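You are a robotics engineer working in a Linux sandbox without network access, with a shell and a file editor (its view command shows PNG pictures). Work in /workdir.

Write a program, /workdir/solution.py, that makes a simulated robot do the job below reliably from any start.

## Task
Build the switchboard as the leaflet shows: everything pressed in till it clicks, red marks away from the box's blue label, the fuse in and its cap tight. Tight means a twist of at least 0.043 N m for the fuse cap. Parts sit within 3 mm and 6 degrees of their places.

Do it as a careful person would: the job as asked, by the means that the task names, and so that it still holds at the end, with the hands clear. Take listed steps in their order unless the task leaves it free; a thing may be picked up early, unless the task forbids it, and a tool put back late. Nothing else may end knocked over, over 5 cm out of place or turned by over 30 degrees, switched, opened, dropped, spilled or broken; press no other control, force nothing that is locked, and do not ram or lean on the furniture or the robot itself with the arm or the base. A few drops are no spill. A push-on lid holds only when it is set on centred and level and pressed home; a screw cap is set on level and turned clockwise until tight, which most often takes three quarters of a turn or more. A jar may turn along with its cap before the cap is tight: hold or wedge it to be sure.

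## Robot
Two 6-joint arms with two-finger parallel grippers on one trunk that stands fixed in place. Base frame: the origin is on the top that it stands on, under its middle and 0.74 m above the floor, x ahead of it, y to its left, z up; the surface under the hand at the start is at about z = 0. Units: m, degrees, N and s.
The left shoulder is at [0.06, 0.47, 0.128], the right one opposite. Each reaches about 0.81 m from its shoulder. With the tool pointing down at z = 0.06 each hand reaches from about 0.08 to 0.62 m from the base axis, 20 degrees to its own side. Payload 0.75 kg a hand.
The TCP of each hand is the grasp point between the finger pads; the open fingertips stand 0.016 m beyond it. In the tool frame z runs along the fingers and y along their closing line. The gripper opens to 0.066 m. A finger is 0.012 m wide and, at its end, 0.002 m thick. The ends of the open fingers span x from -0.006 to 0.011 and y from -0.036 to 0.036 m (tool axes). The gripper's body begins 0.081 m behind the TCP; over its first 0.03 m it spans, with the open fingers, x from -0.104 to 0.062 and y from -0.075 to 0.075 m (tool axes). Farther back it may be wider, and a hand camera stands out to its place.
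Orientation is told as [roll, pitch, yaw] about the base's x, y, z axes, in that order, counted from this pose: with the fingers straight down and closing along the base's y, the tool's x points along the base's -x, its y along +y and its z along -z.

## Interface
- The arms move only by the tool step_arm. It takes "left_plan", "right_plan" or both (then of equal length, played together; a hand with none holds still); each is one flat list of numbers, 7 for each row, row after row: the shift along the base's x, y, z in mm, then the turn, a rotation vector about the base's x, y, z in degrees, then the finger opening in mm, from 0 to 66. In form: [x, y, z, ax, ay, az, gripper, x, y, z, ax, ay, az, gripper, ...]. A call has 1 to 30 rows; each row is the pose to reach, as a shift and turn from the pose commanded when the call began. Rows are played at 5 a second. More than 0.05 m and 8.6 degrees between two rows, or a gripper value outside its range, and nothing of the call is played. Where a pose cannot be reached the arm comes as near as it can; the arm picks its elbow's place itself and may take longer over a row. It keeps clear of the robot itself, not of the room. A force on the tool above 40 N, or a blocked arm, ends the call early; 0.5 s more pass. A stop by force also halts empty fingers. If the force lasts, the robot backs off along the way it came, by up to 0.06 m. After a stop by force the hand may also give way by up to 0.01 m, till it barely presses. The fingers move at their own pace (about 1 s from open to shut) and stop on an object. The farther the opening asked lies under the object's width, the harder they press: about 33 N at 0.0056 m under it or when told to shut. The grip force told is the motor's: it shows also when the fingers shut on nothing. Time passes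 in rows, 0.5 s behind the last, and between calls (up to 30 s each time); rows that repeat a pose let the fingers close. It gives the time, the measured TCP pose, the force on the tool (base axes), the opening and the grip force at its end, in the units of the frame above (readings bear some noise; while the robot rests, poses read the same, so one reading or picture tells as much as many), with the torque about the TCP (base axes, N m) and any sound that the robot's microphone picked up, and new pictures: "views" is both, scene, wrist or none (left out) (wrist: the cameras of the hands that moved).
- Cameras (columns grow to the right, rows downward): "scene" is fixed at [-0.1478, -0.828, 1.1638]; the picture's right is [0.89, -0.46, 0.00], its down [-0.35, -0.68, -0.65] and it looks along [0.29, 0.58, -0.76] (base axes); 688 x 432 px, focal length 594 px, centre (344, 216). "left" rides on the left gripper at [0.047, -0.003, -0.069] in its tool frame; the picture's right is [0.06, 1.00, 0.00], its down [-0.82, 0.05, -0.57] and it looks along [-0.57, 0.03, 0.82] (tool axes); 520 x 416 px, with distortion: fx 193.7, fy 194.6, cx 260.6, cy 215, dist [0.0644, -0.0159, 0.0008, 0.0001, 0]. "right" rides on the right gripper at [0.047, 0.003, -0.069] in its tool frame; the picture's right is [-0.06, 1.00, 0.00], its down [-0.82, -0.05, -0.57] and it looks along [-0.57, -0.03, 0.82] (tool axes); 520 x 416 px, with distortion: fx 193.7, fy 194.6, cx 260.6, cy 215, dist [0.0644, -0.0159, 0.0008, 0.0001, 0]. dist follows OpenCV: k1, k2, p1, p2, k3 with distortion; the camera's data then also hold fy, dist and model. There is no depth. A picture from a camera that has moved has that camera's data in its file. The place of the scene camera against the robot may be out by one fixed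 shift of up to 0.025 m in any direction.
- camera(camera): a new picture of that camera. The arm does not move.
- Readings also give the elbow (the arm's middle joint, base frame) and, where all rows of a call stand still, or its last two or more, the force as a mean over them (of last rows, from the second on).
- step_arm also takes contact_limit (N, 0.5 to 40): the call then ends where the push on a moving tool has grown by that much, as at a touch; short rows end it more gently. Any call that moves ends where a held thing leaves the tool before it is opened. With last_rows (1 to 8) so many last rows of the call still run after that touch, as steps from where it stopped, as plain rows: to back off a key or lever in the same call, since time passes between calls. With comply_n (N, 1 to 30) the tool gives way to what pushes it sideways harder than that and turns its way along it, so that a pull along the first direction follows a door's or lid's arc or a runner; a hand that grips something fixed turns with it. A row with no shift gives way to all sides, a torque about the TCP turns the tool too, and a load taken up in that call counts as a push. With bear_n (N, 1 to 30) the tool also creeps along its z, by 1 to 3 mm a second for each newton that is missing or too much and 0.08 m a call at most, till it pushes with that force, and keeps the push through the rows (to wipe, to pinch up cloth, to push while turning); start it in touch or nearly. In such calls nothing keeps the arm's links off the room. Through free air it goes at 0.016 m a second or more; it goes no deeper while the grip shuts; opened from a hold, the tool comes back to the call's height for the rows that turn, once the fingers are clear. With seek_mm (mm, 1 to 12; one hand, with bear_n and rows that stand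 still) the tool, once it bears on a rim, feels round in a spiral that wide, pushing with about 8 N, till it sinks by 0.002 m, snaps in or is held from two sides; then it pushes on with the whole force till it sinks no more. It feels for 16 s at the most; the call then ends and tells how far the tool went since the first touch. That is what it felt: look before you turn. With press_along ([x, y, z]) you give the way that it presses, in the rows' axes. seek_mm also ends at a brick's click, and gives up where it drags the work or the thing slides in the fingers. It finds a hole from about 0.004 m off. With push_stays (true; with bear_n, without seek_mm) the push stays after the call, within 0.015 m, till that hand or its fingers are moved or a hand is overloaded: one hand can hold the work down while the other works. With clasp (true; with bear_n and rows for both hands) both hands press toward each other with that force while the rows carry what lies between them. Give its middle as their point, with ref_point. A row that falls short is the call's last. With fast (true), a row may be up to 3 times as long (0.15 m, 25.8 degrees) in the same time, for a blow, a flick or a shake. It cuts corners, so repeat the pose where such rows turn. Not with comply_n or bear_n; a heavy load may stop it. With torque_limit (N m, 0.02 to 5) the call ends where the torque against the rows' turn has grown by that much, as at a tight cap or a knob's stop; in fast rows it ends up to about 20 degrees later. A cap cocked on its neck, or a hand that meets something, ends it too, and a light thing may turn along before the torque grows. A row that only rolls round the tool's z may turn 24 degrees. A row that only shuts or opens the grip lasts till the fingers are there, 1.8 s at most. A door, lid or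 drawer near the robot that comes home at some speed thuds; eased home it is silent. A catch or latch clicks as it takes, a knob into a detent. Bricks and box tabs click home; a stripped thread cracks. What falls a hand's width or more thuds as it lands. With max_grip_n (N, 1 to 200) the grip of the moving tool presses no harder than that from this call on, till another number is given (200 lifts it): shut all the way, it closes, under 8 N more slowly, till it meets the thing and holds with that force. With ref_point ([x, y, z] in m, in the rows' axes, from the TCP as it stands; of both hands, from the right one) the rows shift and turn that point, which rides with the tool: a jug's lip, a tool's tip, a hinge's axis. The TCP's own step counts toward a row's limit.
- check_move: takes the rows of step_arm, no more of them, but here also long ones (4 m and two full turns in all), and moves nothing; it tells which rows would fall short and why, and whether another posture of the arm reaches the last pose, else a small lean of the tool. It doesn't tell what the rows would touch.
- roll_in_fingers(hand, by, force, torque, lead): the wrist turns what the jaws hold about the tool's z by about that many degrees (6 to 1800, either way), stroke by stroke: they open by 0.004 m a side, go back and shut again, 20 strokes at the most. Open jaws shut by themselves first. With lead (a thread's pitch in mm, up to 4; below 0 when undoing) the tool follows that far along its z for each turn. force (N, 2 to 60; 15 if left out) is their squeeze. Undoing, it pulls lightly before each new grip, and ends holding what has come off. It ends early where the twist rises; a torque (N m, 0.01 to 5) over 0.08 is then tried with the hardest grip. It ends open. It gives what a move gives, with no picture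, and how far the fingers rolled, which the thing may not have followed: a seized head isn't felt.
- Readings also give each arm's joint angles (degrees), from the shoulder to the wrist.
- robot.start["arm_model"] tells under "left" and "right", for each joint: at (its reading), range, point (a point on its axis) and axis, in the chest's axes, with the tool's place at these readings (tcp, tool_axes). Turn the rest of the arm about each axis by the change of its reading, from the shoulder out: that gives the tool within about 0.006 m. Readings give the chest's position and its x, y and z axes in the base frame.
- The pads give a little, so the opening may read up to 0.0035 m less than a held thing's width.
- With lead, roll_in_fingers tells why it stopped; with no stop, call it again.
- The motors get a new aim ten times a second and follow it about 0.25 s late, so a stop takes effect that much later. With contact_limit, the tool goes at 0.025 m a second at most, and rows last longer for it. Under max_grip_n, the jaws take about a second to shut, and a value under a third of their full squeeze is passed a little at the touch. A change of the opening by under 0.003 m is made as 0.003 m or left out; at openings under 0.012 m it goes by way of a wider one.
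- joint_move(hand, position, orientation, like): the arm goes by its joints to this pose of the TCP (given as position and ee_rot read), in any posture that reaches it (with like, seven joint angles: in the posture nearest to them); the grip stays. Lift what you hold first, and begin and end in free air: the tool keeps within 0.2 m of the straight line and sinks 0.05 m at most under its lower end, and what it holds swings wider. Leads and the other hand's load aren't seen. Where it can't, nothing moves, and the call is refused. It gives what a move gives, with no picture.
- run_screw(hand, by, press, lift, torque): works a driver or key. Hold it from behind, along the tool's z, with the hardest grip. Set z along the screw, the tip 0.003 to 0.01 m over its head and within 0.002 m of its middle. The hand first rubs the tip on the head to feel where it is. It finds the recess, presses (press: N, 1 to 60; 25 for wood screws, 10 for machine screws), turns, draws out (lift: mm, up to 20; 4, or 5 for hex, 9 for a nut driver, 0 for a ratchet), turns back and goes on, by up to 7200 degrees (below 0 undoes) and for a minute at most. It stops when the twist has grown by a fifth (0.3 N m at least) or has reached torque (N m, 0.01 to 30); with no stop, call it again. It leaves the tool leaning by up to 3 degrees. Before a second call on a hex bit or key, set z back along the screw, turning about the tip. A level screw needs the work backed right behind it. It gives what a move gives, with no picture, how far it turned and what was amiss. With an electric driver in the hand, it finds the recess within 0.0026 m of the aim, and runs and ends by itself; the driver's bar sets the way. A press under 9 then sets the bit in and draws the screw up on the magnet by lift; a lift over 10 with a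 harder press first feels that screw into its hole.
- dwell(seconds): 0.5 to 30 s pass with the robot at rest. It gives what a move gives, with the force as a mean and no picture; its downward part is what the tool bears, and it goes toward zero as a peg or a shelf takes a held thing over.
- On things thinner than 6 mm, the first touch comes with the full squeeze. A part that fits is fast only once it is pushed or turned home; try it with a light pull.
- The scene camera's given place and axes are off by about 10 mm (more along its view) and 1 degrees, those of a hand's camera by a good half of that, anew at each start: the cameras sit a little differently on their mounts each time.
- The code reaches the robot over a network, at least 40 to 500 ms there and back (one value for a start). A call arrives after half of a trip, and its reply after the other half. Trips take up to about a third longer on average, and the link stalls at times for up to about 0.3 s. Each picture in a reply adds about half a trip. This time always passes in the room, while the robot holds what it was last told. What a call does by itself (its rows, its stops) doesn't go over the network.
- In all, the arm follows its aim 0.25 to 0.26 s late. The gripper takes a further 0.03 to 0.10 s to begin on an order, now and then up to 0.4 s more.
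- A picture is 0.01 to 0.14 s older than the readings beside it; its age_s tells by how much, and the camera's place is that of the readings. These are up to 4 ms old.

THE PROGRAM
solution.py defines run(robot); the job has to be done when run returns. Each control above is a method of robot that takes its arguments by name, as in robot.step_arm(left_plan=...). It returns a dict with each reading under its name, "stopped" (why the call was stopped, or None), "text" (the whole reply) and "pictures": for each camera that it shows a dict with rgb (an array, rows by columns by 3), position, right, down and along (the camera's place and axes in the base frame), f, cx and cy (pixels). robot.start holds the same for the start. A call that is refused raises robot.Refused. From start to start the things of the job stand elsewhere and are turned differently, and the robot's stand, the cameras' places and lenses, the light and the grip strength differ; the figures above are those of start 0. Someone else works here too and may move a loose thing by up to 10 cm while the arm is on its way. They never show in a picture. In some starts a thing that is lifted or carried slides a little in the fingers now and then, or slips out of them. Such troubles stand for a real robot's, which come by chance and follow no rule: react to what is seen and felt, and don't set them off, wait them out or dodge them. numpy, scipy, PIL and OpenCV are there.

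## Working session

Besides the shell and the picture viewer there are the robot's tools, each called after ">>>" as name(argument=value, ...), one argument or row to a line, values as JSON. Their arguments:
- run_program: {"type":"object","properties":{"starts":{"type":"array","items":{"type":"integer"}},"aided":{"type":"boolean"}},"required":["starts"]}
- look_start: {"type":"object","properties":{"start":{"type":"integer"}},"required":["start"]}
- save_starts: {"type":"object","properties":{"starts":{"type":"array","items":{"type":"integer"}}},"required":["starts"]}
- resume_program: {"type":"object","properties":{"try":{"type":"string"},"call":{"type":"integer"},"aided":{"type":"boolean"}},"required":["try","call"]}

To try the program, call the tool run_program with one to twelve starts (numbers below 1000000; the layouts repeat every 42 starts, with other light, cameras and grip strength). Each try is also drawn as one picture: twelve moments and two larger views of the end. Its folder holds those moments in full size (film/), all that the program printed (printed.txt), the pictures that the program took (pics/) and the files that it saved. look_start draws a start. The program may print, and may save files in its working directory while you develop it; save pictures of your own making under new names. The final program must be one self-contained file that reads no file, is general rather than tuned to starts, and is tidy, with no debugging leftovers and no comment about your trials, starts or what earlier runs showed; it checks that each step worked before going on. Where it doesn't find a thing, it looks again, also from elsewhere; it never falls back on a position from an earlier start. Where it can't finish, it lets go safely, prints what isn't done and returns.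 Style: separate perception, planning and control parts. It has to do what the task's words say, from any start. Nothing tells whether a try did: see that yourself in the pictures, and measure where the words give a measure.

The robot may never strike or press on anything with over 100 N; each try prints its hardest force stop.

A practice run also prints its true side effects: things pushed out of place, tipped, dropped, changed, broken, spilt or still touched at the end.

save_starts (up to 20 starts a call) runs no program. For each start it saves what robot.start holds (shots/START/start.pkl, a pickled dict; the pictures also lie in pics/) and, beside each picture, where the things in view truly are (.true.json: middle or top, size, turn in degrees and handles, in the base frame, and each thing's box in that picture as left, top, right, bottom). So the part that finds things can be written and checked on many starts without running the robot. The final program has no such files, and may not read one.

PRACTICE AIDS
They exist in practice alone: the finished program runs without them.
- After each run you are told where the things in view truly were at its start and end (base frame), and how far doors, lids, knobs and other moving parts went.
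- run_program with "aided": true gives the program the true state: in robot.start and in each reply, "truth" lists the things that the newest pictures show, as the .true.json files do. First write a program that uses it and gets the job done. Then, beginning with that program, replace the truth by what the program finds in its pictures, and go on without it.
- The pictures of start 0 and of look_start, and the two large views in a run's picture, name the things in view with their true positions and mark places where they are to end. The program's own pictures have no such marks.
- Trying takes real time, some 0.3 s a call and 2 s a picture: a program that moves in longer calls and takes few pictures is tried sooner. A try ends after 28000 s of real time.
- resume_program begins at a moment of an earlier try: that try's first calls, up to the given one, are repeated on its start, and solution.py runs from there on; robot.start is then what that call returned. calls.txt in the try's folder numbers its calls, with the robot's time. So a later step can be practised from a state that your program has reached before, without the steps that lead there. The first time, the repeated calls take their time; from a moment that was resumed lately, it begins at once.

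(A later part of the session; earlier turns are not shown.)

```bash
cd /workdir; cat src/35_world.py
```

```text
# ======================================================================================================
# Perception: the map of the things, and the arms' errors
# ======================================================================================================

def spread(shifts, turns):
    """A covariance from standard deviations in mm and degrees."""
    return np.diag(np.r_[np.broadcast_to(shifts, 3), np.broadcast_to(turns, 3) * DEG] ** 2.0)


def turned(covariance, rotation):
    """A covariance in its parent's axes, told in those of a frame that is turned so."""
    both_parts = np.kron(np.eye(2), rotation[:3, :3].T)
    return both_parts @ covariance @ both_parts.T


# An arm's errors: its joints' zeros, the flex of joints 2 to 5, the pose of its base and that of its hand.
ARM_DOUBT = np.r_[np.array([1.2, 1.2, 1, 2.2, 2.2, 3, 0.12, 0.12, 0.4, 0.4]) * DEG,
                  5, 5, 4, np.full(3, 0.9 * DEG), 0.8, 0.5, 0.8, np.full(3, 0.3 * DEG)]
ARM_DRIFT = np.r_[np.array([0.01, 0.01, 0.01, 0.02, 0.02, 0.02]) * DEG, np.zeros(4), 0.05, 0.05, 0.05, np.zeros(9)]
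HAND_OFFSET = np.array([0.9, 0, 0.6, 0, -0.2 * DEG, 0])
PICTURE_NOISE = spread(0.15, 0.07)
SLIDE = spread((4, 0.7, 4), (2, 10, 2))

# Kinds that share an outline, and into how many turns about its axis such a part fits it.
LOOKALIKES = {kind: (kinds, turns) for kinds, turns in ((NARROW, 2), (WIDE, 4), (('knob',), 18), (('box',), 2))
              for kind in kinds}
# What a patch of colour may be: its classes, its height, its least and greatest area, and the kinds.
CLUES = [((WHITE,), 22, 110, 4200, ('fuse holder', 'socket')), ((WARM,), 10, 500, 3800, ('frame', 'block')),
         ((DARK, SLATE, RED), 12, 170, 1300, ('knob', 'fuse cap')), ((WHITE,), 4, 50, 330, ('fuse',))]


class Thing:
    """A part. Its pose is told from its parent: the table (None), another thing, or a hand."""

    def __init__(self, kind, cells):
        self.kind, self.cells = kind, cells
        self.pose, self.parent, self.seen_in, self.best_fit = np.eye(4), None, None, 0.0
        kinds, turns = LOOKALIKES.get(kind, ((kind,), 1))
        self.kinds, self.votes = kinds, np.zeros((len(kinds), turns))

    @property
    def shape(self):
        return SHAPES[self.kind]

    @property
    def kind_margin(self):
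        best = np.sort(self.votes.max(1))
        return best[-1] - best[-2] if len(best) > 1 else np.inf

    @property
    def turn_margin(self):
        votes = self.votes[self.kinds.index(self.kind)]
        return np.inf if self.shape.turns > 1 else votes[0] - votes[len(votes) // 4 or 1:len(votes) * 3 // 4 + 1].max()

    @property
    def certainty(self):
        return min(self.kind_margin, self.turn_margin)


class World:
    """One Kalman filter over the arms' errors and the things' poses, fed by the hand cameras."""

    def __init__(self):
        count = len(ARM_DOUBT)
        self.errors = {hand: np.r_[np.zeros(count - 6), HAND_OFFSET] for hand in HANDS}
        self.arm_cells = {hand: np.arange(count) + count * k for k, hand in enumerate(HANDS)}
        self.covariance = np.diag(np.tile(ARM_DOUBT, 2) ** 2)
        self.mounts, self.things, self.box = dict(CAMERA_MOUNT), [], None
        self.last_loss, self.riddles, self.fuse_in_block = None, [], True

    def hand_pose(self, hand, joints, errors=None):
        """Where the hand truly is at these joint readings."""
        errors = self.errors[hand] if errors is None else errors
        flex = np.zeros(errors.shape[:-1] + (6,))
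        flex[..., 1:5] = errors[..., 6:10]
        pose = chain(hand, joints + errors[..., :6] + flex * gravity_load(hand, joints))[0]
        return self._base(hand, errors) @ pose @ twist(errors[..., 16:])

    def joints_for(self, hand, poses):
        """The joint readings at which the hand is truly at these poses."""
        errors = self.errors[hand]
        joints = solve_joints(hand, inverse(self._base(hand, errors)) @ poses @ inverse(twist(errors[16:]))) - errors[:6]
        return joints - np.r_[0, errors[6:10], 0] * gravity_load(hand, joints)

    @staticmethod
    def _base(hand, errors):
        return shift(SHOULDER[hand]) @ twist(errors[..., 10:16]) @ shift(-SHOULDER[hand])

    def camera(self, view):
        return self.hand_pose(view.hand, view.joints) @ self.mounts[view.hand]

    def pose_of(self, thing):
        """The pose on the table of a thing that isn't held."""
        return thing.pose if thing.parent is None else self.pose_of(thing.parent) @ thing.pose

    def standing(self):
        return [thing for thing in self.things if thing.parent not in HANDS]

    def add(self, kind, pose, covariance=None, parent=None):
        taken = {thing.cells[0] for thing in self.things}
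        first = next(cell for cell in itertools.count(2 * len(ARM_DOUBT), 6) if cell not in taken)
        self.covariance = np.pad(self.covariance, (0, max(0, first + 6 - len(self.covariance))))
        thing = Thing(kind, np.arange(first, first + 6))
        self.things.append(thing)
        self.put(thing, pose, covariance, parent)
        return thing

    def put(self, thing, pose, covariance=None, parent=None):
        """Starts a thing's pose anew. The covariance is in the parent's axes; by default it lies on the table."""
        if covariance is None:
            covariance = spread((25, 25, 0.25), (0.4, 0.4, 25))
        thing.pose, thing.parent = pose, parent
        self.covariance[thing.cells] = self.covariance[:, thing.cells] = 0
        self.loosen(thing, covariance)

    def loosen(self, thing, covariance):
        free = np.r_[np.ones(5), 1 if thing.shape.turns < 12 else 0.01]
        self.covariance[np.ix_(thing.cells, thing.cells)] += turned(covariance, thing.pose) * np.outer(free, free)

    def remove(self, thing):
        self.things = [other for other in self.things if thing not in (other, other.parent)]

    def lose(self, thing, place):
        self.remove(thing)
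        self.last_loss = place * (1, 1, 0)

    def forget_certainty(self):
        """Keeps the estimates but not the trust in them, so that the first pictures can be weighed again."""
        self.covariance[:] = 0
        for cells in self.arm_cells.values():
            self.covariance[cells, cells] = ARM_DOUBT ** 2
        self.put(self.box, self.box.pose, spread((25, 25, 0.05), (0.03, 0.03, 10)))

    def in_camera(self, view, thing):
        if thing.parent == view.hand:
            return inverse(self.mounts[view.hand]) @ thing.pose
        return inverse(self.camera(view)) @ self.pose_of(thing)

    def scene(self, view, without=()):
        """The things as (shape, pose in the camera's frame) pairs."""
        back = inverse(self.camera(view))
        return [(thing.shape, self.in_camera(view, thing) if thing.parent == view.hand else back @ self.pose_of(thing))
                for thing in self.things if thing not in without and thing.parent in (view.hand, None, *self.things)]

    def _sensitivity(self, view, thing, seen):
        """How a thing's pose in the camera's frame goes with the filter's state, and the noise beside that."""
        slope = np.zeros((6, len(self.covariance)))
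        slope[:, thing.cells] = np.eye(6)
        distance = norm(apply(seen, thing.shape.middle))
        blur, sight = distance / view.focal[0], unit(apply(seen, thing.shape.middle)) @ seen[:3, :3]
        noise = spread(0.05 + 0.15 * blur, (0.04 + 0.25 * blur) / thing.shape.radius / DEG)
        noise[:3, :3] += np.outer(sight, sight) * (0.25 * blur * distance / thing.shape.radius) ** 2
        if thing.parent not in HANDS:
            if thing.parent is not None:
                slope[:, thing.parent.cells] = adjoint(inverse(thing.pose))
            errors = self.errors[view.hand]
            nudged = self.hand_pose(view.hand, view.joints, errors + 1e-5 * np.eye(len(errors)))
            moves = untwist(inverse(self.hand_pose(view.hand, view.joints)) @ nudged).T / 1e-5
            lever = adjoint(inverse(self.mounts[view.hand] @ seen))
            slope[:, self.arm_cells[view.hand]] = -lever @ moves
            noise += lever @ PICTURE_NOISE @ lever.T
        return slope, noise

    def _correct(self, view, thing, fit):
        expected = self.in_camera(view, thing)
        slope, noise = self._sensitivity(view, thing, expected)
        shared = self.covariance @ slope.T
        gain = np.linalg.inv(np.eye(6) + fit.information @ (slope @ shared + noise))
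        change = shared @ gain @ (fit.information @ untwist(inverse(expected) @ fit.pose) + fit.pull)
        self.covariance -= shared @ gain @ fit.information @ shared.T
        self.covariance = (self.covariance + self.covariance.T) / 2
        for hand, cells in self.arm_cells.items():
            self.errors[hand] = self.errors[hand] + change[cells]
        for other in self.things:
            other.pose = other.pose @ twist(change[other.cells])
        thing.seen_in, thing.best_fit = view, max(thing.best_fit, fit.score)

    def _vote(self, view, thing, fit, others):
        """Weighs the kinds and turns that a thing may have, and takes over the best."""
        turns = thing.votes.shape[1]
        if thing.votes.size == 1 or thing.certainty > 150:
            return
        spins = planar(0, 0, np.arange(turns) * 2 * np.pi / turns)
        variants = [(SHAPES[kind], fit.pose @ spin) for kind in thing.kinds for spin in spins]
        thing.votes += variant_support(view, variants, others).reshape(thing.votes.shape)
        now = thing.votes[thing.kinds.index(thing.kind), 0]
        kind, spin = np.unravel_index(thing.votes.argmax(), thing.votes.shape)
        if thing.votes.max() > now + 0.5 and thing.parent is None:
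            thing.kind, thing.votes = thing.kinds[kind], np.roll(thing.votes, -spin, 1)
            thing.pose = thing.pose @ spins[spin]
            change = adjoint(inverse(spins[spin]))
            self.covariance[thing.cells] = change @ self.covariance[thing.cells]
            self.covariance[:, thing.cells] = self.covariance[:, thing.cells] @ change.T
            return spins[spin]

    def measure(self, view, thing, guess=None, search=None):
        """Fits a thing where it is expected, or at a guess. Where that holds, the filter learns from it."""
        others, up = self.scene(view, [thing]), self.camera(view)[2, :3]
        if guess is None:
            guess = self.in_camera(view, thing)
        if search is None:
            slope, noise = self._sensitivity(view, thing, guess)
            search = slope @ self.covariance @ slope.T + 2 * noise
        fit = EdgeFit(view, thing.shape, guess, search, others, up)
        if fit.score > 0.3:
            spin = self._vote(view, thing, fit, others) if thing.parent is None else None
            if spin is not None:
                nearby = turned(spread(1, (1, 1, 8 if thing.kind == 'knob' else 1)), np.eye(3))
                fit = EdgeFit(view, thing.shape, fit.pose @ spin, nearby, others, up)
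        likeness = Likeness(view, thing.shape, fit.pose, others)
        found = fit.score > 0.45 and likeness.inside > 0.12 and fit.score + likeness.inside / 2 > 0.8 and fit.length > 25
        note('   measure', thing.kind, found, 'score', fit.score, 'len', int(fit.length), 'in', likeness.inside, 'shown', likeness.shown, 'd', untwist(inverse(self.in_camera(view, thing)) @ fit.pose) / [1, 1, 1, DEG, DEG, DEG]) if VERBOSE or not found else 0  #D
        if found:
            self._correct(view, thing, fit)
        return found

    def track(self, view, thing):
        """Measures a held part. It is taken to have slid only where that fits the picture clearly better."""
        self.loosen(thing, spread(0.1, 0.1))
        guess, others, up = self.in_camera(view, thing), self.scene(view, [thing]), self.camera(view)[2, :3]
        known, slide = self.covariance[np.ix_(thing.cells, thing.cells)], turned(SLIDE, thing.pose)
        still, *slid = (EdgeFit(view, thing.shape, guess, known + scale * slide, others, up) for scale in (0, 0.1, 1))
        best = max(slid, key=lambda fit: fit.score)
        if best.score < still.score + 0.15:
            return self.measure(view, thing)
        note('   SLID', thing.kind, still.score, best.score, mm(self.mounts[view.hand] @ best.pose @ inverse(thing.pose)))  #D
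        self.loosen(thing, SLIDE)
        return self.measure(view, thing, best.pose, slide / 25)

    def prepare(self, view):
        view.hide_fingers(self.mounts[view.hand])
        cells = self.arm_cells[view.hand]
        self.covariance[cells, cells] += ARM_DRIFT ** 2

    def sweep(self, view, reach=420, thorough=False):
        """Checks all loose things in a picture, drops those that are gone and adds those that are new."""
        doubted = []
        for thing in sorted(self.things, key=lambda thing: -thing.shape.radius):
            if thing.parent is not None or thing not in self.things:
                continue
            seen = self.in_camera(view, thing)
            if norm(seen[:3, 3]) > reach + 2 * thing.shape.radius or apply(seen, thing.shape.corners)[:, 2].max() < 50:
                continue
            likeness = Likeness(view, thing.shape, seen, self.scene(view, [thing]))
            if likeness.shown < {'box': 0.06, 'frame': 0.25}.get(thing.kind, 0.7) or self.measure(view, thing):
                continue
            if thing is self.box:
                continue
            if likeness.bare > 0.75:
                note('  gone', thing.kind, thing.pose[:3, 3])  #D
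                self.lose(thing, thing.pose[:3, 3])
            else:
                doubted.append(thing)
        self.discover(view, doubted, reach, thorough)

    def unexplained(self, view, without=()):
        """The pixels' classes, with -1 where a known thing or a finger shows."""
        mask = np.zeros(view.labels.shape, np.uint8)
        for shape, pose in self.scene(view, without):
            for corners in shape.solids:
                corners = apply(pose, corners)
                if corners[:, 2].min() > 10:
                    cv2.fillConvexPoly(mask, cv2.convexHull(np.rint(view.project(corners)).astype(np.int32)), 1)
        return np.where((cv2.dilate(mask, np.ones((5, 5), np.uint8)) > 0) | view.hidden, -1, view.labels)

    def patches(self, view, labels, classes, height, reach):
        """The patches of these classes on the table: each one's middle, area, share of table round it, and
        whether it is cut off by a finger or the picture's edge."""
        camera, out_of_sight = self.camera(view), np.pad(view.hidden[2:-2, 2:-2], 2, constant_values=True)
        mask = cv2.morphologyEx(np.isin(labels, classes).astype(np.uint8), cv2.MORPH_OPEN, np.ones((2, 2), np.uint8))
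        numbers = ndimage.label(mask)[0]
        for number, area in enumerate(ndimage.find_objects(numbers), 1):
            area = tuple(slice(max(part.start - 6, 0), part.stop + 6) for part in area)
            patch = numbers[area] == number
            if patch.sum() < 25:
                continue
            rays = view.rays(np.argwhere(patch)[:, ::-1] + (area[1].start, area[0].start)) @ camera[:3, :3].T
            depth = (camera[2, 3] - height) / np.maximum(-rays[:, 2], 0.05)
            middle = np.average(camera[:3, 3] + rays * depth[:, None], axis=0, weights=depth ** 3)
            ring = labels[area][ndimage.binary_dilation(patch, iterations=5) & ~patch]
            cut = out_of_sight[area][ndimage.binary_dilation(patch, iterations=2)].sum() > 8
            distance = norm(middle - camera[:3, 3])
            if distance < min(reach, 2.2 * (camera[2, 3] - height)) and -90 < middle[0] < 740:
                yield middle, (depth ** 3).sum() / (camera[2, 3] - height) / view.focal.prod(), np.mean(ring <= TABLE), cut

    def discover(self, view, doubted, reach, thorough):
        labels = self.unexplained(view, doubted)
        for classes, height, least, most, kinds in CLUES[:None if thorough else -1]:
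            for seed, area, free, cut in list(self.patches(view, labels, classes, height, reach)):
                if not least < area < most or free < 0.25 or min(norm(seed[:2] - base) - r for base, r in FEET) < 0:
                    continue
                self.riddles.append(seed)
                if cut and 'frame' not in kinds:
                    continue
                camera = self.camera(view)
                options = [match_template(view, labels, camera, SHAPES[kind], rest, seed, 8 + SHAPES[kind].radius / 2)
                           + (kind,) for kind in kinds for rest in likely_rests(kind, thorough)]
                options.sort(key=lambda option: -option[0])
                for worth, pose, kind in options[:2]:
                    if worth > max(0.5 * least, 0.75 * options[0][0]) and self._adopt(view, kind, pose, doubted):
                        labels = self.unexplained(view, doubted)
                        break

    def _adopt(self, view, kind, pose, doubted):
        """Takes a guessed thing into the map if its edges and colours bear it out."""
        camera, shape, others = self.camera(view), SHAPES[kind], self.scene(view, doubted)
        search = turned(spread((2.5, 2.5, 1.5), (0.7, 0.7, 170 / shape.radius)), pose)
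        fit = EdgeFit(view, shape, inverse(camera) @ pose, search, others, camera[2, :3])
        likeness = Likeness(view, shape, fit.pose, others)
        middle = apply(camera @ fit.pose, shape.middle)
        clashes = [thing for thing in self.standing() if thing.kind != 'frame' != kind
                   and thing.shape.distance(apply(inverse(self.pose_of(thing)), middle)) < 3
                   or thing.kind == 'frame' == kind and norm(self.pose_of(thing)[:3, 3] - middle) < 40]
        good = (fit.score > 0.5 and likeness.inside > 0.55 and fit.score + likeness.inside > 1.3
                and likeness.around > 0.6 and likeness.shown > (0.55 if kind == 'frame' else 0.85))
        note('  adopt?', kind, good, middle.round(), 'score', fit.score, 'in', likeness.inside, 'around', likeness.around, 'shown', likeness.shown, len(clashes)) if VERBOSE or good else 0  #D
        if not good or any(thing not in doubted for thing in clashes):
            return False
        for thing in clashes:
            self.remove(thing)
        thing = self.add(kind, pose)
        if not self.measure(view, thing, fit.pose, search / 4):
            self.remove(thing)
            return False
        if kind == 'block' and self.fuse_in_block:
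            self.add('fuse', FUSE_IN_BLOCK, spread(0.5, 1.5), thing)
        return True

    def open_riddles(self):
        """The places where patches were seen that no known thing explains, those seen most often first."""
        seeds, places = np.reshape(self.riddles, (-1, 3)), []
        for thing in self.standing():
            seeds = seeds[thing.shape.distance(apply(inverse(self.pose_of(thing)), seeds)) > 12]
        while len(seeds):
            near = norm(seeds[:, None] - seeds) < 20
            group = near[near.sum(1).argmax()]
            places.append(seeds[group].mean(0))
            seeds = seeds[norm(seeds - places[-1]) > 45]
        return places

    def refind_box(self, view):
        """Looks for the box, with all that is in it, round where it was."""
        parts = [thing for thing in self.things if self.box in (thing, thing.parent)]
        camera, before = self.camera(view), self.box.pose
        shape = Shape([(paint, apply(inverse(before) @ self.pose_of(part), corners)) for part in parts
                       for paint, corners in zip(part.shape.paints, part.shape.solids)], [], spacing=3.0)
        labels = np.where(view.hidden, -1, view.labels)
        pose = match_template(view, labels, camera, shape, np.eye(4), before[:3, 3], 110)[1]
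        pose = pose @ planar(0, 0, np.pi * (pose[:3, 0] @ before[:3, 0] < 0))
        fit = EdgeFit(view, shape, inverse(camera) @ pose, spread((5, 5, 3), (1, 1, 3)), [], camera[2, :3])
        note('  refind', fit.score, mm(inverse(before) @ pose))  #D
        if fit.score < 0.55:
            return False
        self.put(self.box, pose, spread((15, 15, 0.05), (0.03, 0.03, 8)))
        for thing in self.things:
            if thing.parent is None and thing is not self.box and self.box.shape.distance(apply(inverse(pose), thing.pose[:3, 3])) < 5:
                self.remove(thing)
        return self.measure(view, self.box, fit.pose, spread(1, 0.5))

    def find_box(self, view):
        """The best fit of the box to the greatest patch of its plate's colour, as (worth, pose), or None."""
        labels = np.where(view.hidden, -1, view.labels)
        patches = [patch for patch in self.patches(view, labels, (SLATE,), PLATE_TOP, 600)
                   if 4000 < patch[1] < 35000 and 60 < patch[0][0] < 600]
        if patches:
            seed = max(patches, key=lambda patch: patch[1])[0]
            return match_template(view, labels, self.camera(view), SHAPES['box'], np.eye(4), seed, 50)

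    def fix_box(self, view, pose):
        """Fits the box from a rough pose in this picture. Neighbouring fits are tried, as its slots repeat."""
        camera, shape = self.camera(view), SHAPES['box']
        others = self.scene(view, [thing for thing in self.things if self.box in (thing, thing.parent)])
        search = spread((5, 5, 8), (3, 3, 3))
        fits = [EdgeFit(view, shape, inverse(camera) @ pose @ planar(x, 0, yaw), search, others, camera[2, :3])
                for x, yaw in ((0, 0), (-12, 0), (12, 0), (0, np.pi))[:3 if self.box else 4]]
        best = max(fits, key=lambda fit: fit.score)
        note('  fix_box', [round(float(f.score), 2) for f in fits])  #D
        if best.score < 0.55:
            return False
        if self.box is None:
            flat = camera @ best.pose
            self.box = self.add('box', planar(*flat[:2, 3], heading(flat[:, 0])), spread((40, 40, 0.05), (0.03, 0.03, 15)))
        return self.measure(view, self.box, best.pose, spread(1, 0.5))


FEET = [(np.zeros(2), 55)] + [(SHOULDER[hand][:2], 100) for hand in HANDS]


def likely_rests(kind, thorough):
    """The ways of resting that look different: those in which parts are laid out, or all."""
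    rests = SHAPES[kind].rests
    if kind == 'fuse':
        return rests[1:]
    if len(rests) == 6:
        return [rests[k] for k in ((0, 1, 3, 5) if thorough else (0, 1) if kind in NARROW else (0,))]
    return rests[:2 if thorough else 1]


def learn_world(world, views):
    """Finds the box, learns the arms' errors from it, and then maps the other things."""
    for view in views:
        world.prepare(view)
    guesses = [(*guess, view) for view in views for guess in [world.find_box(view)] if guess]
    guesses.sort(key=lambda guess: -guess[0])
    good = []
    for worth, pose, view in guesses:
        if world.box is not None:
            if sum(other.hand == view.hand for other in good) > 1:
                pose = world.box.pose
            else:
                pose = world.find_box(view)[1]
                pose = pose @ planar(0, 0, np.pi * (pose[:3, 0] @ world.box.pose[:3, 0] < 0))
                if norm(pose[:3, 3] - world.box.pose[:3, 3]) > 110 or pose[:3, 0] @ world.box.pose[:3, 0] < 0.9:
                    continue
        if worth > 6000 and world.fix_box(view, pose):
            good.append(view)
    if {view.hand for view in good} != set(HANDS):
        return False
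    seen = [world.in_camera(view, world.box) for view in good]
    world.forget_certainty()
    for view, guess in zip(good, seen):
        world.measure(view, world.box, guess, spread(2, 1))
    return True
```

```bash
cd /workdir; cat src/40_planning.py src/50_control.py
```

```text
# ======================================================================================================
# Planning
# ======================================================================================================

HOVER, JAW_ROOM = 40.0, 14.0
LEAFLET_SLOPE = 1.42


class Grips:
    """Ways to pinch a part: the tool's poses in the part's frame, the widths, and what speaks against each.

    A pinch is its middle, the closing line, the width, how far the tips reach past the middle, and its cost.
    """

    def __init__(self, pinches):
        poses, widths, costs = [], [], []
        for middle, closing, width, depth, cost in pinches:
            first = X if abs(closing[2]) > 0.9 else -Z
            for across in (closing, -closing):
                along = turn(np.arange(48)[:, None] * 7.5 * DEG * across) @ first
                if middle[2] < 15 and 38 < width < 39:
                    along = along[along[:, 2] > -0.1]
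                rotation = np.stack([np.cross(across, along), np.broadcast_to(across, along.shape), along], -1)
                poses += list(rigid(rotation, middle + depth * along) @ shift(-TIP))
                widths += [width] * len(along)
                costs += [cost] * len(along)
        self.poses, self.widths, self.costs = np.array(poses), np.array(widths), np.array(costs)


def module_pinches(kind):
    half, top = SHAPES[kind].high[0], min(SHAPES[kind].high[2], 34)
    pinches = [((0, 0, 26.5), Y, 45, 6, 0), ((0, 0, 26.5), X, 2 * half, 3.5, 1), ((0, 0, 11), Y, 38.2, 6, 2)]
    pinches += [((0, y, 26.5), X, 2 * half, 3.5, 5) for y in both(17)]
    if kind in WIDE:
        return pinches + [((x, 0, 26.5), Y, 45, 5, 5) for x in both(17)]
    return pinches + [((0, y, top / 2), Z, top, 5, 4 + abs(y) / 5) for y in (0, -14, 14)]


def round_pinches(height, width, depth):
    return [((0, 0, height), turn(angle * DEG * Z) @ X, width, depth, 0) for angle in range(0, 180, 15)]


GRIPS = {kind: Grips(module_pinches(kind)) for kind in NARROW + WIDE}
GRIPS.update({
    'frame': Grips([((x, 0, height), Y, 58.6, depth, abs(x) / 20 + cost) for x in (0, -25, 25, -50, 50)
                    for height, depth, cost in ((5, 2.8, 0), (6, 1.5, 1))]),
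    'knob': Grips(round_pinches(9, 24.8, 4.5)), 'fuse cap': Grips(round_pinches(11, 19, 5)),
    'fuse': Grips(round_pinches(26, 6, 2))})

POKES = Grips(round_pinches(0, 0, 0)).poses
POKES = POKES[POKES[:, 2, 2] < -0.7]


def hand_outline():
    """Points on a hand, with how they spread as the jaws open, the room they want and the least they need."""
    points, spreads = [], []
    for back in (0, 5, 11, 19, 30, 44, 60, 78):
        for x in np.linspace(TIP_REAR[0] + EDGE_REAR[0] * back, TIP_FRONT[0] + EDGE_FRONT[0] * back, 2 + back // 25):
            for y in (0, JAW_ROOM / 2 + 2 + EDGE_FRONT[1] * back):
                points += [(x, side * y, TIP[2] - back) for side in both(1)]
                spreads += both(0.5)
    body = lattice(np.linspace(-104, 62, 9), np.linspace(-75, 75, 9), (-81, -115))
    rim = (np.abs(body[:, 0] + 21) > 82) | (np.abs(body[:, 1]) > 74)
    body = body[rim | ((body[:, 2] > -90) & (np.arange(len(body)) % 4 == 0))]
    points = np.concatenate([points, body, lattice([64], (-22, 0, 22), [-57]), rod(45, (-150, -190, -230), sides=8)])
    spreads = np.pad(spreads, (0, len(points) - len(spreads)))
    back = np.minimum(TIP[2] - points[:, 2], 96)
    return points, spreads, 3.5 + 0.25 * back, 0.7 + 0.04 * back


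OUTLINE, OUTLINE_SPREAD, ROOM_WANTED, ROOM_NEEDED = hand_outline()


class Relief:
    """How high the unknown things on the table may be, from the lines of sight that end on the bare table."""

    CELL, CORNER, SIZE = 8.0, np.array([-240.0, -840, 0]), (145, 211, 46)
    LEVELS = np.array([0, 8, 16, 28, 40, 56, 72, 96, 120, 152, 184, 224, 264, 304])

    def __init__(self):
        self.places = lattice(*[np.arange(count) for count in self.SIZE[:2]]) * self.CELL + self.CORNER[:2]
        self.heights = np.full(len(self.places), 330.0)
        self.bare = np.zeros(len(self.places), bool)
        self.distances, self.sides = np.full(self.SIZE, 100.0), (-500, 500)

    def carve(self, view, camera):
        table = cv2.erode((view.labels == TABLE).astype(np.uint8), np.ones((4, 4), np.uint8)).astype(np.int8)
        near = norm(self.places - camera[:2, 3]) < 2.2 * camera[2, 3]
        for level in self.LEVELS[self.LEVELS < camera[2, 3] - 20]:
            cells = np.flatnonzero(near & (self.heights > level))
            points = np.c_[self.places[cells], np.full(len(cells), level)]
            steep = norm(points[:, :2] - camera[:2, 3]) < 3 * (camera[2, 3] - level)
            free = cells[steep & (view.label_at(apply(inverse(camera), points), table) == 1)]
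            self.heights[free], self.bare[free] = level, self.bare[free] | (level == 0)

    def update(self, world):
        """Leaves out what is known by its shape, and what lies beside the table, and works out the distances."""
        flat, grid = np.pad(self.places, ((0, 0), (0, 1))), self.SIZE[:2]
        for thing in world.standing():
            pose = world.pose_of(thing)
            gaps = thing.shape.distance(apply(inverse(pose), flat + apply(pose, thing.shape.middle)[2] * Z))
            self.heights[gaps < 20], self.bare[gaps < 8] = 0, True
        for middle, radius in FEET:
            self.heights[norm(self.places - middle) < radius + 25] = 0
        heights = ndimage.grey_opening(self.heights.reshape(grid), (2, 2))
        bare, ahead = ndimage.binary_opening(self.bare.reshape(grid)), self.places[:, 0].reshape(grid)
        covered = ~bare & (ndimage.uniform_filter1d(1.0 * bare, 15, axis=0, origin=-7) < 0.2) & (ahead > 400)
        foot = ndimage.median_filter(np.where(covered, ahead, np.inf).min(0), 5)
        heights = np.where(ahead >= foot, np.minimum(LEAFLET_SLOPE * (ahead - foot + self.CELL), 330), heights)
        sides = np.flatnonzero(bare.sum(0) > 25)
        self.sides = sides[[0, -1]] * self.CELL + self.CORNER[1]
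        heights[:, :sides[0] + 3] = heights[:, sides[-1] - 2:] = heights[ahead < FEET[1][0][0]] = 0
        solid = np.arange(self.SIZE[2]) * self.CELL < heights[..., None]
        self.distances = ndimage.distance_transform_edt(~solid) * self.CELL

    def distance(self, points):
        cells = np.clip(np.rint((points - self.CORNER) / self.CELL).astype(int), 0, np.array(self.SIZE) - 1)
        return self.distances[cells[..., 0], cells[..., 1], cells[..., 2]]


class Carry:
    """One carry of a part: with which hand and grip, and to where."""

    def __init__(self, hand, grip, width, target, final, cost):
        self.hand, self.grip, self.width, self.target, self.final, self.cost = hand, grip, width, target, final, cost


class Planner:
    """Chooses grips, places to set things down, viewpoints, and the ways between."""

    def __init__(self, world):
        self.world, self.relief = world, Relief()

    def gaps(self, points, without=(), horizon=30):
        """How far points are from the things and the robot's own posts, up to a horizon."""
        flat = points.reshape(-1, 3)
        gaps = np.minimum(self.relief.distance(flat), horizon)
        x, y, z = np.array(flat.T, np.float32)
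        for middle, radius in POSTS:
            near = np.flatnonzero((x < middle[0] + radius + horizon) & (np.abs(y - middle[1]) < radius + horizon))
            gaps[near] = np.minimum(gaps[near], norm(flat[near, :2] - middle) - radius)
        low = np.flatnonzero(z < 80 + horizon)
        x, y, z = x[low], y[low], z[low]
        for thing in self.world.standing():
            if thing not in without:
                pose = self.world.pose_of(thing)
                corners = apply(pose, thing.shape.corners)
                least, most = (corners.min(0) - horizon).tolist(), (corners.max(0) + horizon).tolist()
                near = low[(x > least[0]) & (x < most[0]) & (y > least[1]) & (y < most[1]) & (z < most[2])]
                gaps[near] = np.minimum(gaps[near], thing.shape.distance(apply(inverse(pose), flat[near])))
        return gaps.reshape(points.shape[:-1])

    def crowding(self, poses, widths, without=()):
        """For hand poses, how much room is lacking: 0 with all that is wanted, 1 with just what is needed."""
        points = apply(poses, OUTLINE) + (np.reshape(widths, (-1, 1)) * OUTLINE_SPREAD)[..., None] * poses[:, None, :3, 1]
        crowding = ((ROOM_WANTED - points[..., 2]) / (ROOM_WANTED - ROOM_NEEDED)).max(1, initial=0)
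        fit = crowding <= 1
        lack = (ROOM_WANTED - self.gaps(points[fit], without)) / (ROOM_WANTED - ROOM_NEEDED)
        crowding[fit] = np.maximum(crowding[fit], lack.max(1, initial=0))
        return crowding

    def room_cost(self, poses, widths, without=()):
        crowding = self.crowding(poses, widths, without)
        return np.where(crowding > 1, np.inf, 5 * crowding ** 2)

    def posture_cost(self, hand, poses):
        """Grows toward the end of the arm's reach, the joints' stops and the straight wrist."""
        joints = self.world.joints_for(hand, poses) / DEG
        spare = np.minimum(joints - JOINT_RANGE[:, 0] / DEG, JOINT_RANGE[:, 1] / DEG - joints).min(-1)
        lack = np.stack([(18 - spare) / 13, (50 - joints[..., 2]) / 26, (35 - joints[..., 4]) / 22]).clip(0)
        return np.where(lack.max(0) > 1, np.inf, 3 * (lack ** 2).sum(0))

    def staging_places(self, thing):
        """Free spots on the table, spread over each arm's side and the ground that both can reach."""
        spots = lattice(np.arange(120, 521, 20), np.arange(-500, 501, 20), [12])
        room = np.min([self.gaps(spots, [thing], 90), *((spots[:, 1:2] - self.relief.sides) * (1, -1) - 40).T], 0)
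        reach = np.array([norm(spots[:, :2] - SHOULDER[hand][:2]) for hand in HANDS])
        chosen = []
        for wish, count in ((-np.maximum(reach.max(0) - 560, 0), 8), (-np.abs(reach[0] - 380) / 4, 6),
                            (-np.abs(reach[1] - 380) / 4, 6)):
            worth = np.where(room > 25, room + 0.6 * wish, -np.inf)
            for _ in range(count):
                for spot in chosen:
                    worth[norm(spots - spot) < 50] = -np.inf
                if np.isfinite(worth.max()):
                    chosen.append(spots[worth.argmax()])
        return chosen

    def staging_poses(self, thing):
        """Groups of poses to set a part down in: upright, or as it rests now, or on the way between."""
        rests = thing.shape.rests
        if thing.parent in HANDS:
            useful = range(min(len(rests), 3))
        else:
            now = np.argmax([rest[2, :3] @ self.world.pose_of(thing)[2, :3] for rest in rests])
            useful = {0, now, *((1, 2) if now == 5 else (1,) if now == 2 and len(rests) == 3 else ())}
        if thing.kind == 'fuse':
            useful = [1]
        yaws = np.arange(0, 360, 30) * DEG
        return [planar(x, y, yaws) @ rests[k] for x, y, _ in self.staging_places(thing) for k in useful]

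    def next_carry(self, thing, goals, goal_costs, allowed, width=None, host=None):
        """The first of the cheapest series of carries that brings a part to one of the goals, or None.

        Without goals it is to stand upright anywhere. A held part, of this width, keeps its grip for now.
        """
        grips, held = GRIPS[thing.kind], thing.parent in HANDS
        tools, widths, grip_costs = grips.poses, grips.widths, grips.costs
        if held:
            tools, widths = np.concatenate([tools, [inverse(thing.pose)]]), np.r_[widths, width]
            grip_costs = np.r_[grip_costs, np.inf]
        groups = [np.eye(4)[None] if held else self.world.pose_of(thing)[None], np.reshape(goals, (-1, 4, 4))]
        groups += self.staging_poses(thing)
        places, group = np.concatenate(groups), np.repeat(np.arange(len(groups)), [len(g) for g in groups])
        lean = np.arccos(np.clip(-places[:, 2, :3] @ tools[:, :3, 2].T, -1, 1))
        level = np.abs(places[:, 2, :3] @ tools[:, :3, 1].T) < np.where(np.isfinite(grip_costs), 0.15, 0.5)
        place, tool = np.nonzero((lean < 56 * DEG) & level & (group >= held)[:, None])
        poses = places[place] @ tools[tool]
        cost = np.full((len(places), 2, len(tools)), np.inf, np.float32)
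        for side, hand in enumerate(HANDS):
            within = norm(poses[:, :3, 3] - HAND_LENGTH * poses[:, :3, 2] - SHOULDER[hand]) < 625
            cost[place[within], side, tool[within]] = (
                self.posture_cost(hand, shift(HOVER * Z) @ poses[within])
                + (lean[place, tool] / DEG / np.where(group[place] == 1, 13, 45))[within] ** 2)
        ends = np.full(len(places), np.inf)
        ends[group == 1] = goal_costs
        if not len(goals):
            ends[(group > 1) & (places[:, 2, 2] > 0.99)] = 0
        checked, asked = set(), set()
        while True:
            steps, total = self._cheapest_carries(cost, ends, grip_costs, HANDS.index(thing.parent) if held else None)
            if not steps:
                return None
            unchecked = {group[index] for index, _, _ in steps} - checked
            for number in unchecked:
                members = np.flatnonzero(group == number)
                index, tool = np.nonzero(np.isfinite(cost[members]).any(1))
                cost[members[index], :, tool] += self.room_cost(places[members[index]] @ tools[tool], widths[tool], [thing, host])[:, None]
                if number > 1:
                    points = apply(places[members], thing.shape.points[::6])
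                    room = self.gaps(points, [thing]).min(1)
                    cost[members] += np.where(room < 8, np.inf, (np.maximum(30 - room, 0) / 12) ** 2)[:, None, None]
            checked |= unchecked
            if unchecked:
                continue
            for index, side, tool in set(steps) - asked:
                asked.add((index, side, tool))
                if not allowed(HANDS[side], places[index] @ tools[tool], widths[tool]):
                    cost[index, side, tool] = np.inf
            if all(np.isfinite(cost[step]) for step in steps):
                index, side, tool = steps[0 if held else 1]
                note('  plan', thing.kind, total, [(HANDS[s][0], int(group[i]), int(lean[i, t] / DEG), round(float(cost[i, s, t]), 1)) for i, s, t in steps], len(checked), len(asked))  #D
                return Carry(HANDS[side], tools[tool], widths[tool], places[index], group[index] == 1, total)

    @staticmethod
    def _cheapest_carries(cost, ends, grip_costs, holder):
        """The takings and settings down, as (place, hand, grip), of the best way from place 0 or from a hand."""
        stages, to_go = [], ends
        for _ in range(4):
            arrive = cost + to_go[:, None, None].astype(np.float32)
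            onward = arrive.min(0)
            stages.append((to_go, arrive.argmin(0), onward + grip_costs + 6))
            better = np.minimum(ends, (cost + stages[-1][2].astype(np.float32)).min((1, 2)))
            if np.allclose(better, to_go):
                break
            to_go = better
        _, target, onward = stages[-1]
        if holder is None:
            steps, place, total = [], 0, (cost[0] + onward).min()
        else:
            place = target[holder, -1]
            steps, total = [(place, holder, cost.shape[2] - 1)], cost[place, holder, -1] + stages[-1][0][place]
            stages.pop()
        if not np.isfinite(total):
            return [], total
        for _, target, onward in stages[::-1]:
            if np.isinf(ends[place]):
                side, tool = np.unravel_index((cost[place] + onward).argmin(), onward.shape)
                steps += [(place, side, tool), (target[side, tool], side, tool)]
                place = target[side, tool]
        return steps, total

    def poke(self, point, without, hands=HANDS):
        """The hand and pose in which the shut fingertips bear best on a point from above."""
        poses = shift(point) @ POKES
        lean = np.arccos(np.clip(-poses[:, 2, 2], -1, 1))
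        cost = (lean / (12 * DEG)) ** 2 + self.room_cost(poses, -JAW_ROOM, without)
        costs = np.array([cost + self.posture_cost(hand, shift(HOVER * Z) @ poses) + 2 * (hand != hands[0]) for hand in hands])
        side, best = np.unravel_index(costs.argmin(), costs.shape)
        if np.isinf(costs.min()):
            raise Trouble('a place to press is out of reach')
        return hands[side], poses[best]

    def viewpoint(self, point, facing=Z, distances=(150, 200, 260), tried=(), hands=HANDS, without=()):
        """The hand and pose from which a point is seen best, squarely to a face and unlike before; or None."""
        azimuth, height, distance, aside = lattice(np.arange(0, 360, 15) * DEG, np.array([30, 42, 55, 70, 85]) * DEG,
                                                   distances, np.array([0, 15, 28]) * DEG).T
        toward = np.c_[np.cos(azimuth) * np.cos(height), np.sin(azimuth) * np.cos(height), np.sin(height)]
        right = np.c_[-np.sin(azimuth), np.cos(azimuth), 0 * azimuth]
        along = (turn(-aside[:, None] * right) @ -toward[..., None])[..., 0]
        cameras = rigid(np.stack([right, np.cross(along, right), along], -1), point + distance[:, None] * toward)
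        cost = aside - 3 * np.log(np.maximum(toward @ facing - 0.15, 1e-4) * (150 / distance) ** 2)
        for before in tried:
            cost += 6 * np.maximum(1 - norm(cameras[:, :3, 3] - before) / 90, 0)
        scene = [(thing.shape, shift(-point) @ self.world.pose_of(thing)) for thing in self.world.standing() if thing not in without]
        cost += 8 * np.isfinite(render(scene, toward)[0])
        options = []
        for hand in hands:
            poses = cameras @ inverse(self.world.mounts[hand])
            total = cost + self.posture_cost(hand, poses)
            best = np.argsort(total)[:300]
            total = total[best] + 2 * self.room_cost(shift(-15 * Z) @ poses[best], OPEN - JAW_ROOM)
            options.append((total.min(), hand, poses[best[total.argmin()]]))
        total, hand, pose = min(options, key=lambda option: option[0])
        return (hand, pose) if total < 18 else None

    def route(self, hand, joints, goal, width, load=None):
        """A path of joint angles to a pose, straight or over a higher or nearer way, whichever is clearer."""
        world, options = self.world, []
        start, end = world.hand_pose(hand, joints), world.joints_for(hand, goal)
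        for height, reach in ((0, 700), (100, 595), (150, 590), (220, 570), (220, 440), (300, 540), (300, 420)):
            corners = [joints, end]
            if height:
                corners[1:1] = [world.joints_for(hand, raised(hand, pose, height, reach)) for pose in (start, goal)]
            path = np.concatenate([joint_steps(a, b) for a, b in zip(corners, corners[1:])])
            poses = np.array([world.hand_pose(hand, angles) for angles in path])
            crowding = self.crowding(poses, width)
            low = apply(poses, TIP[None])
            if load is not None:
                low = apply(poses @ load.pose, load.shape.points[::10])
            gaps = np.minimum(self.gaps(low), low[..., 2]).min(1)
            crowding = np.maximum(crowding, (28 - gaps) / 22)
            options.append((len(path) / 30 + (crowding ** 2).sum() + 50 * np.maximum(crowding - 0.9, 0).sum(), path))
        note('  route', [round(float(o[0]), 1) for o in options]) if min(o[0] for o in options) > 5 else 0  #D
        return min(options, key=lambda option: option[0])[1]


POSTS = [(FEET[0][0], 40)] + [(SHOULDER[hand][:2], 70) for hand in HANDS]


def raised(hand, pose, height, reach):
    """A pose lifted to a height, and drawn in till the wrist is within a reach of the shoulder."""
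    pose = shift(max(height - pose[2, 3], 0) * Z) @ pose
    wrist = pose[:3, 3] - HAND_LENGTH * pose[:3, 2] - SHOULDER[hand]
    allowed = np.sqrt(max(reach ** 2 - wrist[2] ** 2, 200 ** 2))
    return shift(min(allowed / norm(wrist[:2]) - 1, 0) * wrist * (1, 1, 0)) @ pose


def joint_steps(first, last):
    count = int((np.abs(last - first) / (np.array([3, 3, 4, 7, 5, 7]) * DEG)).max()) + 1
    return first + (last - first) * np.arange(1, count + 1)[:, None] / count


def radial_pose(hand, azimuth, reach, height, lean=0):
    """The hand pointing down, its camera toward the shoulder. The azimuth counts toward the other arm."""
    return (shift(SHOULDER[hand] * (1, 1, 0)) @ planar(0, 0, -SIDE[hand] * azimuth * DEG)
            @ rigid(turn(-lean * DEG * Y) @ DOWN, (reach, 0, height)))


def survey_poses(hand, aside=0):
    outer = hand == 'right'
    for reach, height, lean, azimuths in ((200, 270, -20, (-25, 35, 95)[not outer:]), (300, 270, 0, (85, 50, 15, -20)[:3 + outer]),
                                          (410, 250, 0, (-25, 5, 40, 75)[not outer:]), (470, 240, 20, (62, 40, 17, -5)[:3 + outer])):
        for azimuth in azimuths:
            yield radial_pose(hand, azimuth + aside, reach, height, lean)
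# ======================================================================================================
# Control
# ======================================================================================================

FRICTION_BAND = np.array([0.12, 0.58, 0.4, 0.12, 0.17, 0.18]) * DEG
SAG = np.array([0, 0.11, 0.11, 0.9, 0.6, 0]) * DEG
STIFFNESS = np.array([100, 360, 400, 60, 125, 15]) * 1000.0  # N mm per radian


class Arm:
    """Moves one arm by its joint readings, and makes up for the friction and sag of its joints."""

    def __init__(self, robot, hand):
        self.robot, self.hand, self.reply = robot, hand, robot.start
        self.jaws, self.lag, self.band = OPEN, np.zeros(6), FRICTION_BAND.copy()
        self.command, self.casts, self.clicks = self.aim(self.joints, 0), [], 0

    def reading(self, name):
        return np.array(self.reply[f'{self.hand}_{name}'], float)

    @property
    def pose(self):
        rotation = Rotation.from_euler('xyz', self.reading('ee_rot'), degrees=True).as_matrix()
        return rigid(rotation @ DOWN, 1000 * self.reading('position'))

    @property
    def joints(self):
        return solve_joints(self.hand, self.pose)

    @property
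    def opening(self):
        return 1000 * float(self.reading('opening'))

    @property
    def force(self):
        return self.reading('wrist_force')

    def aim(self, joints, way):
        """The pose to command so that the joints, moving these ways, come to these angles."""
        load = gravity_load(self.hand, joints)
        band = self.band * np.maximum(1, load / 7.5)
        return chain(self.hand, joints - SAG * load + self.lag + way * band)[0]

    def rows(self, poses):
        turns = rotvec(poses[:, :3, :3] @ self.command[:3, :3].T) / DEG
        for last, this in zip(turns, turns[1:]):
            if norm(this - last) > norm(this - 360 * unit(this) - last):
                this -= 360 * unit(this)
        return np.c_[poses[:, :3, 3] - self.command[:3, 3], turns, np.full(len(poses), self.jaws)].ravel().tolist()

    def play(self, poses, **options):
        """Commands these poses one after the other, and tells whether all of them were played."""
        rows, last = [], self.command
        for pose in poses:
            gap = untwist(inverse(last) @ pose)
            count = int(max(norm(gap[:3]) / 45, norm(gap[3:]) / (8.2 * DEG))) + 1
            rows.extend(blend(last, pose, np.arange(1, count + 1) / count))
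            last = pose
        rows = np.array(rows)
        while len(rows):
            near = norm(rotvec(rows[:30, :3, :3] @ self.command[:3, :3].T)) < 150 * DEG
            count = len(near) if near.all() else near.argmin()
            self.reply = self.robot.step_arm(**{f'{self.hand}_plan': self.rows(rows[:count])}, **options)
            self.clicks += any(word in self.reply['text'] for word in ('snap', 'click'))
            note('    heard', extra(self.reply)) if 'heard' in self.reply['text'] else 0  #D
            if self.reply['stopped'] or 'out of reach' in self.reply['text']:
                note('stop', self.hand, extra(self.reply))  #D
                self.command = self.pose
                return False
            self.command, rows = rows[count - 1], rows[count:]
        return True

    def follow(self, path, **options):
        """Takes the joints along a path of angles, and leaves them at rest in the middle of their friction."""
        path, before = np.array(path), self.joints
        steps = np.diff(np.vstack([before, path]), axis=0)
        ways = np.sign(steps) * (np.abs(steps) > 0.03 * DEG / len(path))
        poses = list(self.aim(path, ways))
        if not self.play(poses + [poses[-1]] * 2 + [self.aim(path[-1], 0)], **options):
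            return False
        short = np.clip(path[-1] - self.joints, -1.5 * DEG, 1.5 * DEG)
        self.lag += 0.3 * short * np.abs(ways[-1])
        self.band = np.clip(self.band + 0.1 * short * ways[-1] * (0.3, 1, 1, 0, 0, 0),
                            0.7 * FRICTION_BAND, 1.5 * FRICTION_BAND)
        return True

    def press(self, joints, way, force=np.zeros(3)):
        """Aims the joints at these angles and, through their springs, adds a force at the fingertips."""
        moves = apply(chain(self.hand, joints + 1e-6 * np.eye(6))[0], TIP) - apply(chain(self.hand, joints)[0], TIP)
        pose = self.aim(joints + moves @ force / 1e-6 / STIFFNESS, way)
        return self.play([blend(self.command, pose, 0.5), pose, pose, pose])

    def set_jaws(self, opening, **options):
        self.jaws = float(np.clip(opening, 0, OPEN))
        self.play([self.command] * 2, **options)

    def view(self):
        self.play([self.command], views='wrist')
        view = View(self.reply['pictures'][self.hand], self.hand, self.joints, self.opening, self.casts)
        self.casts = (self.casts + [view.cast])[:18]
        return view
```

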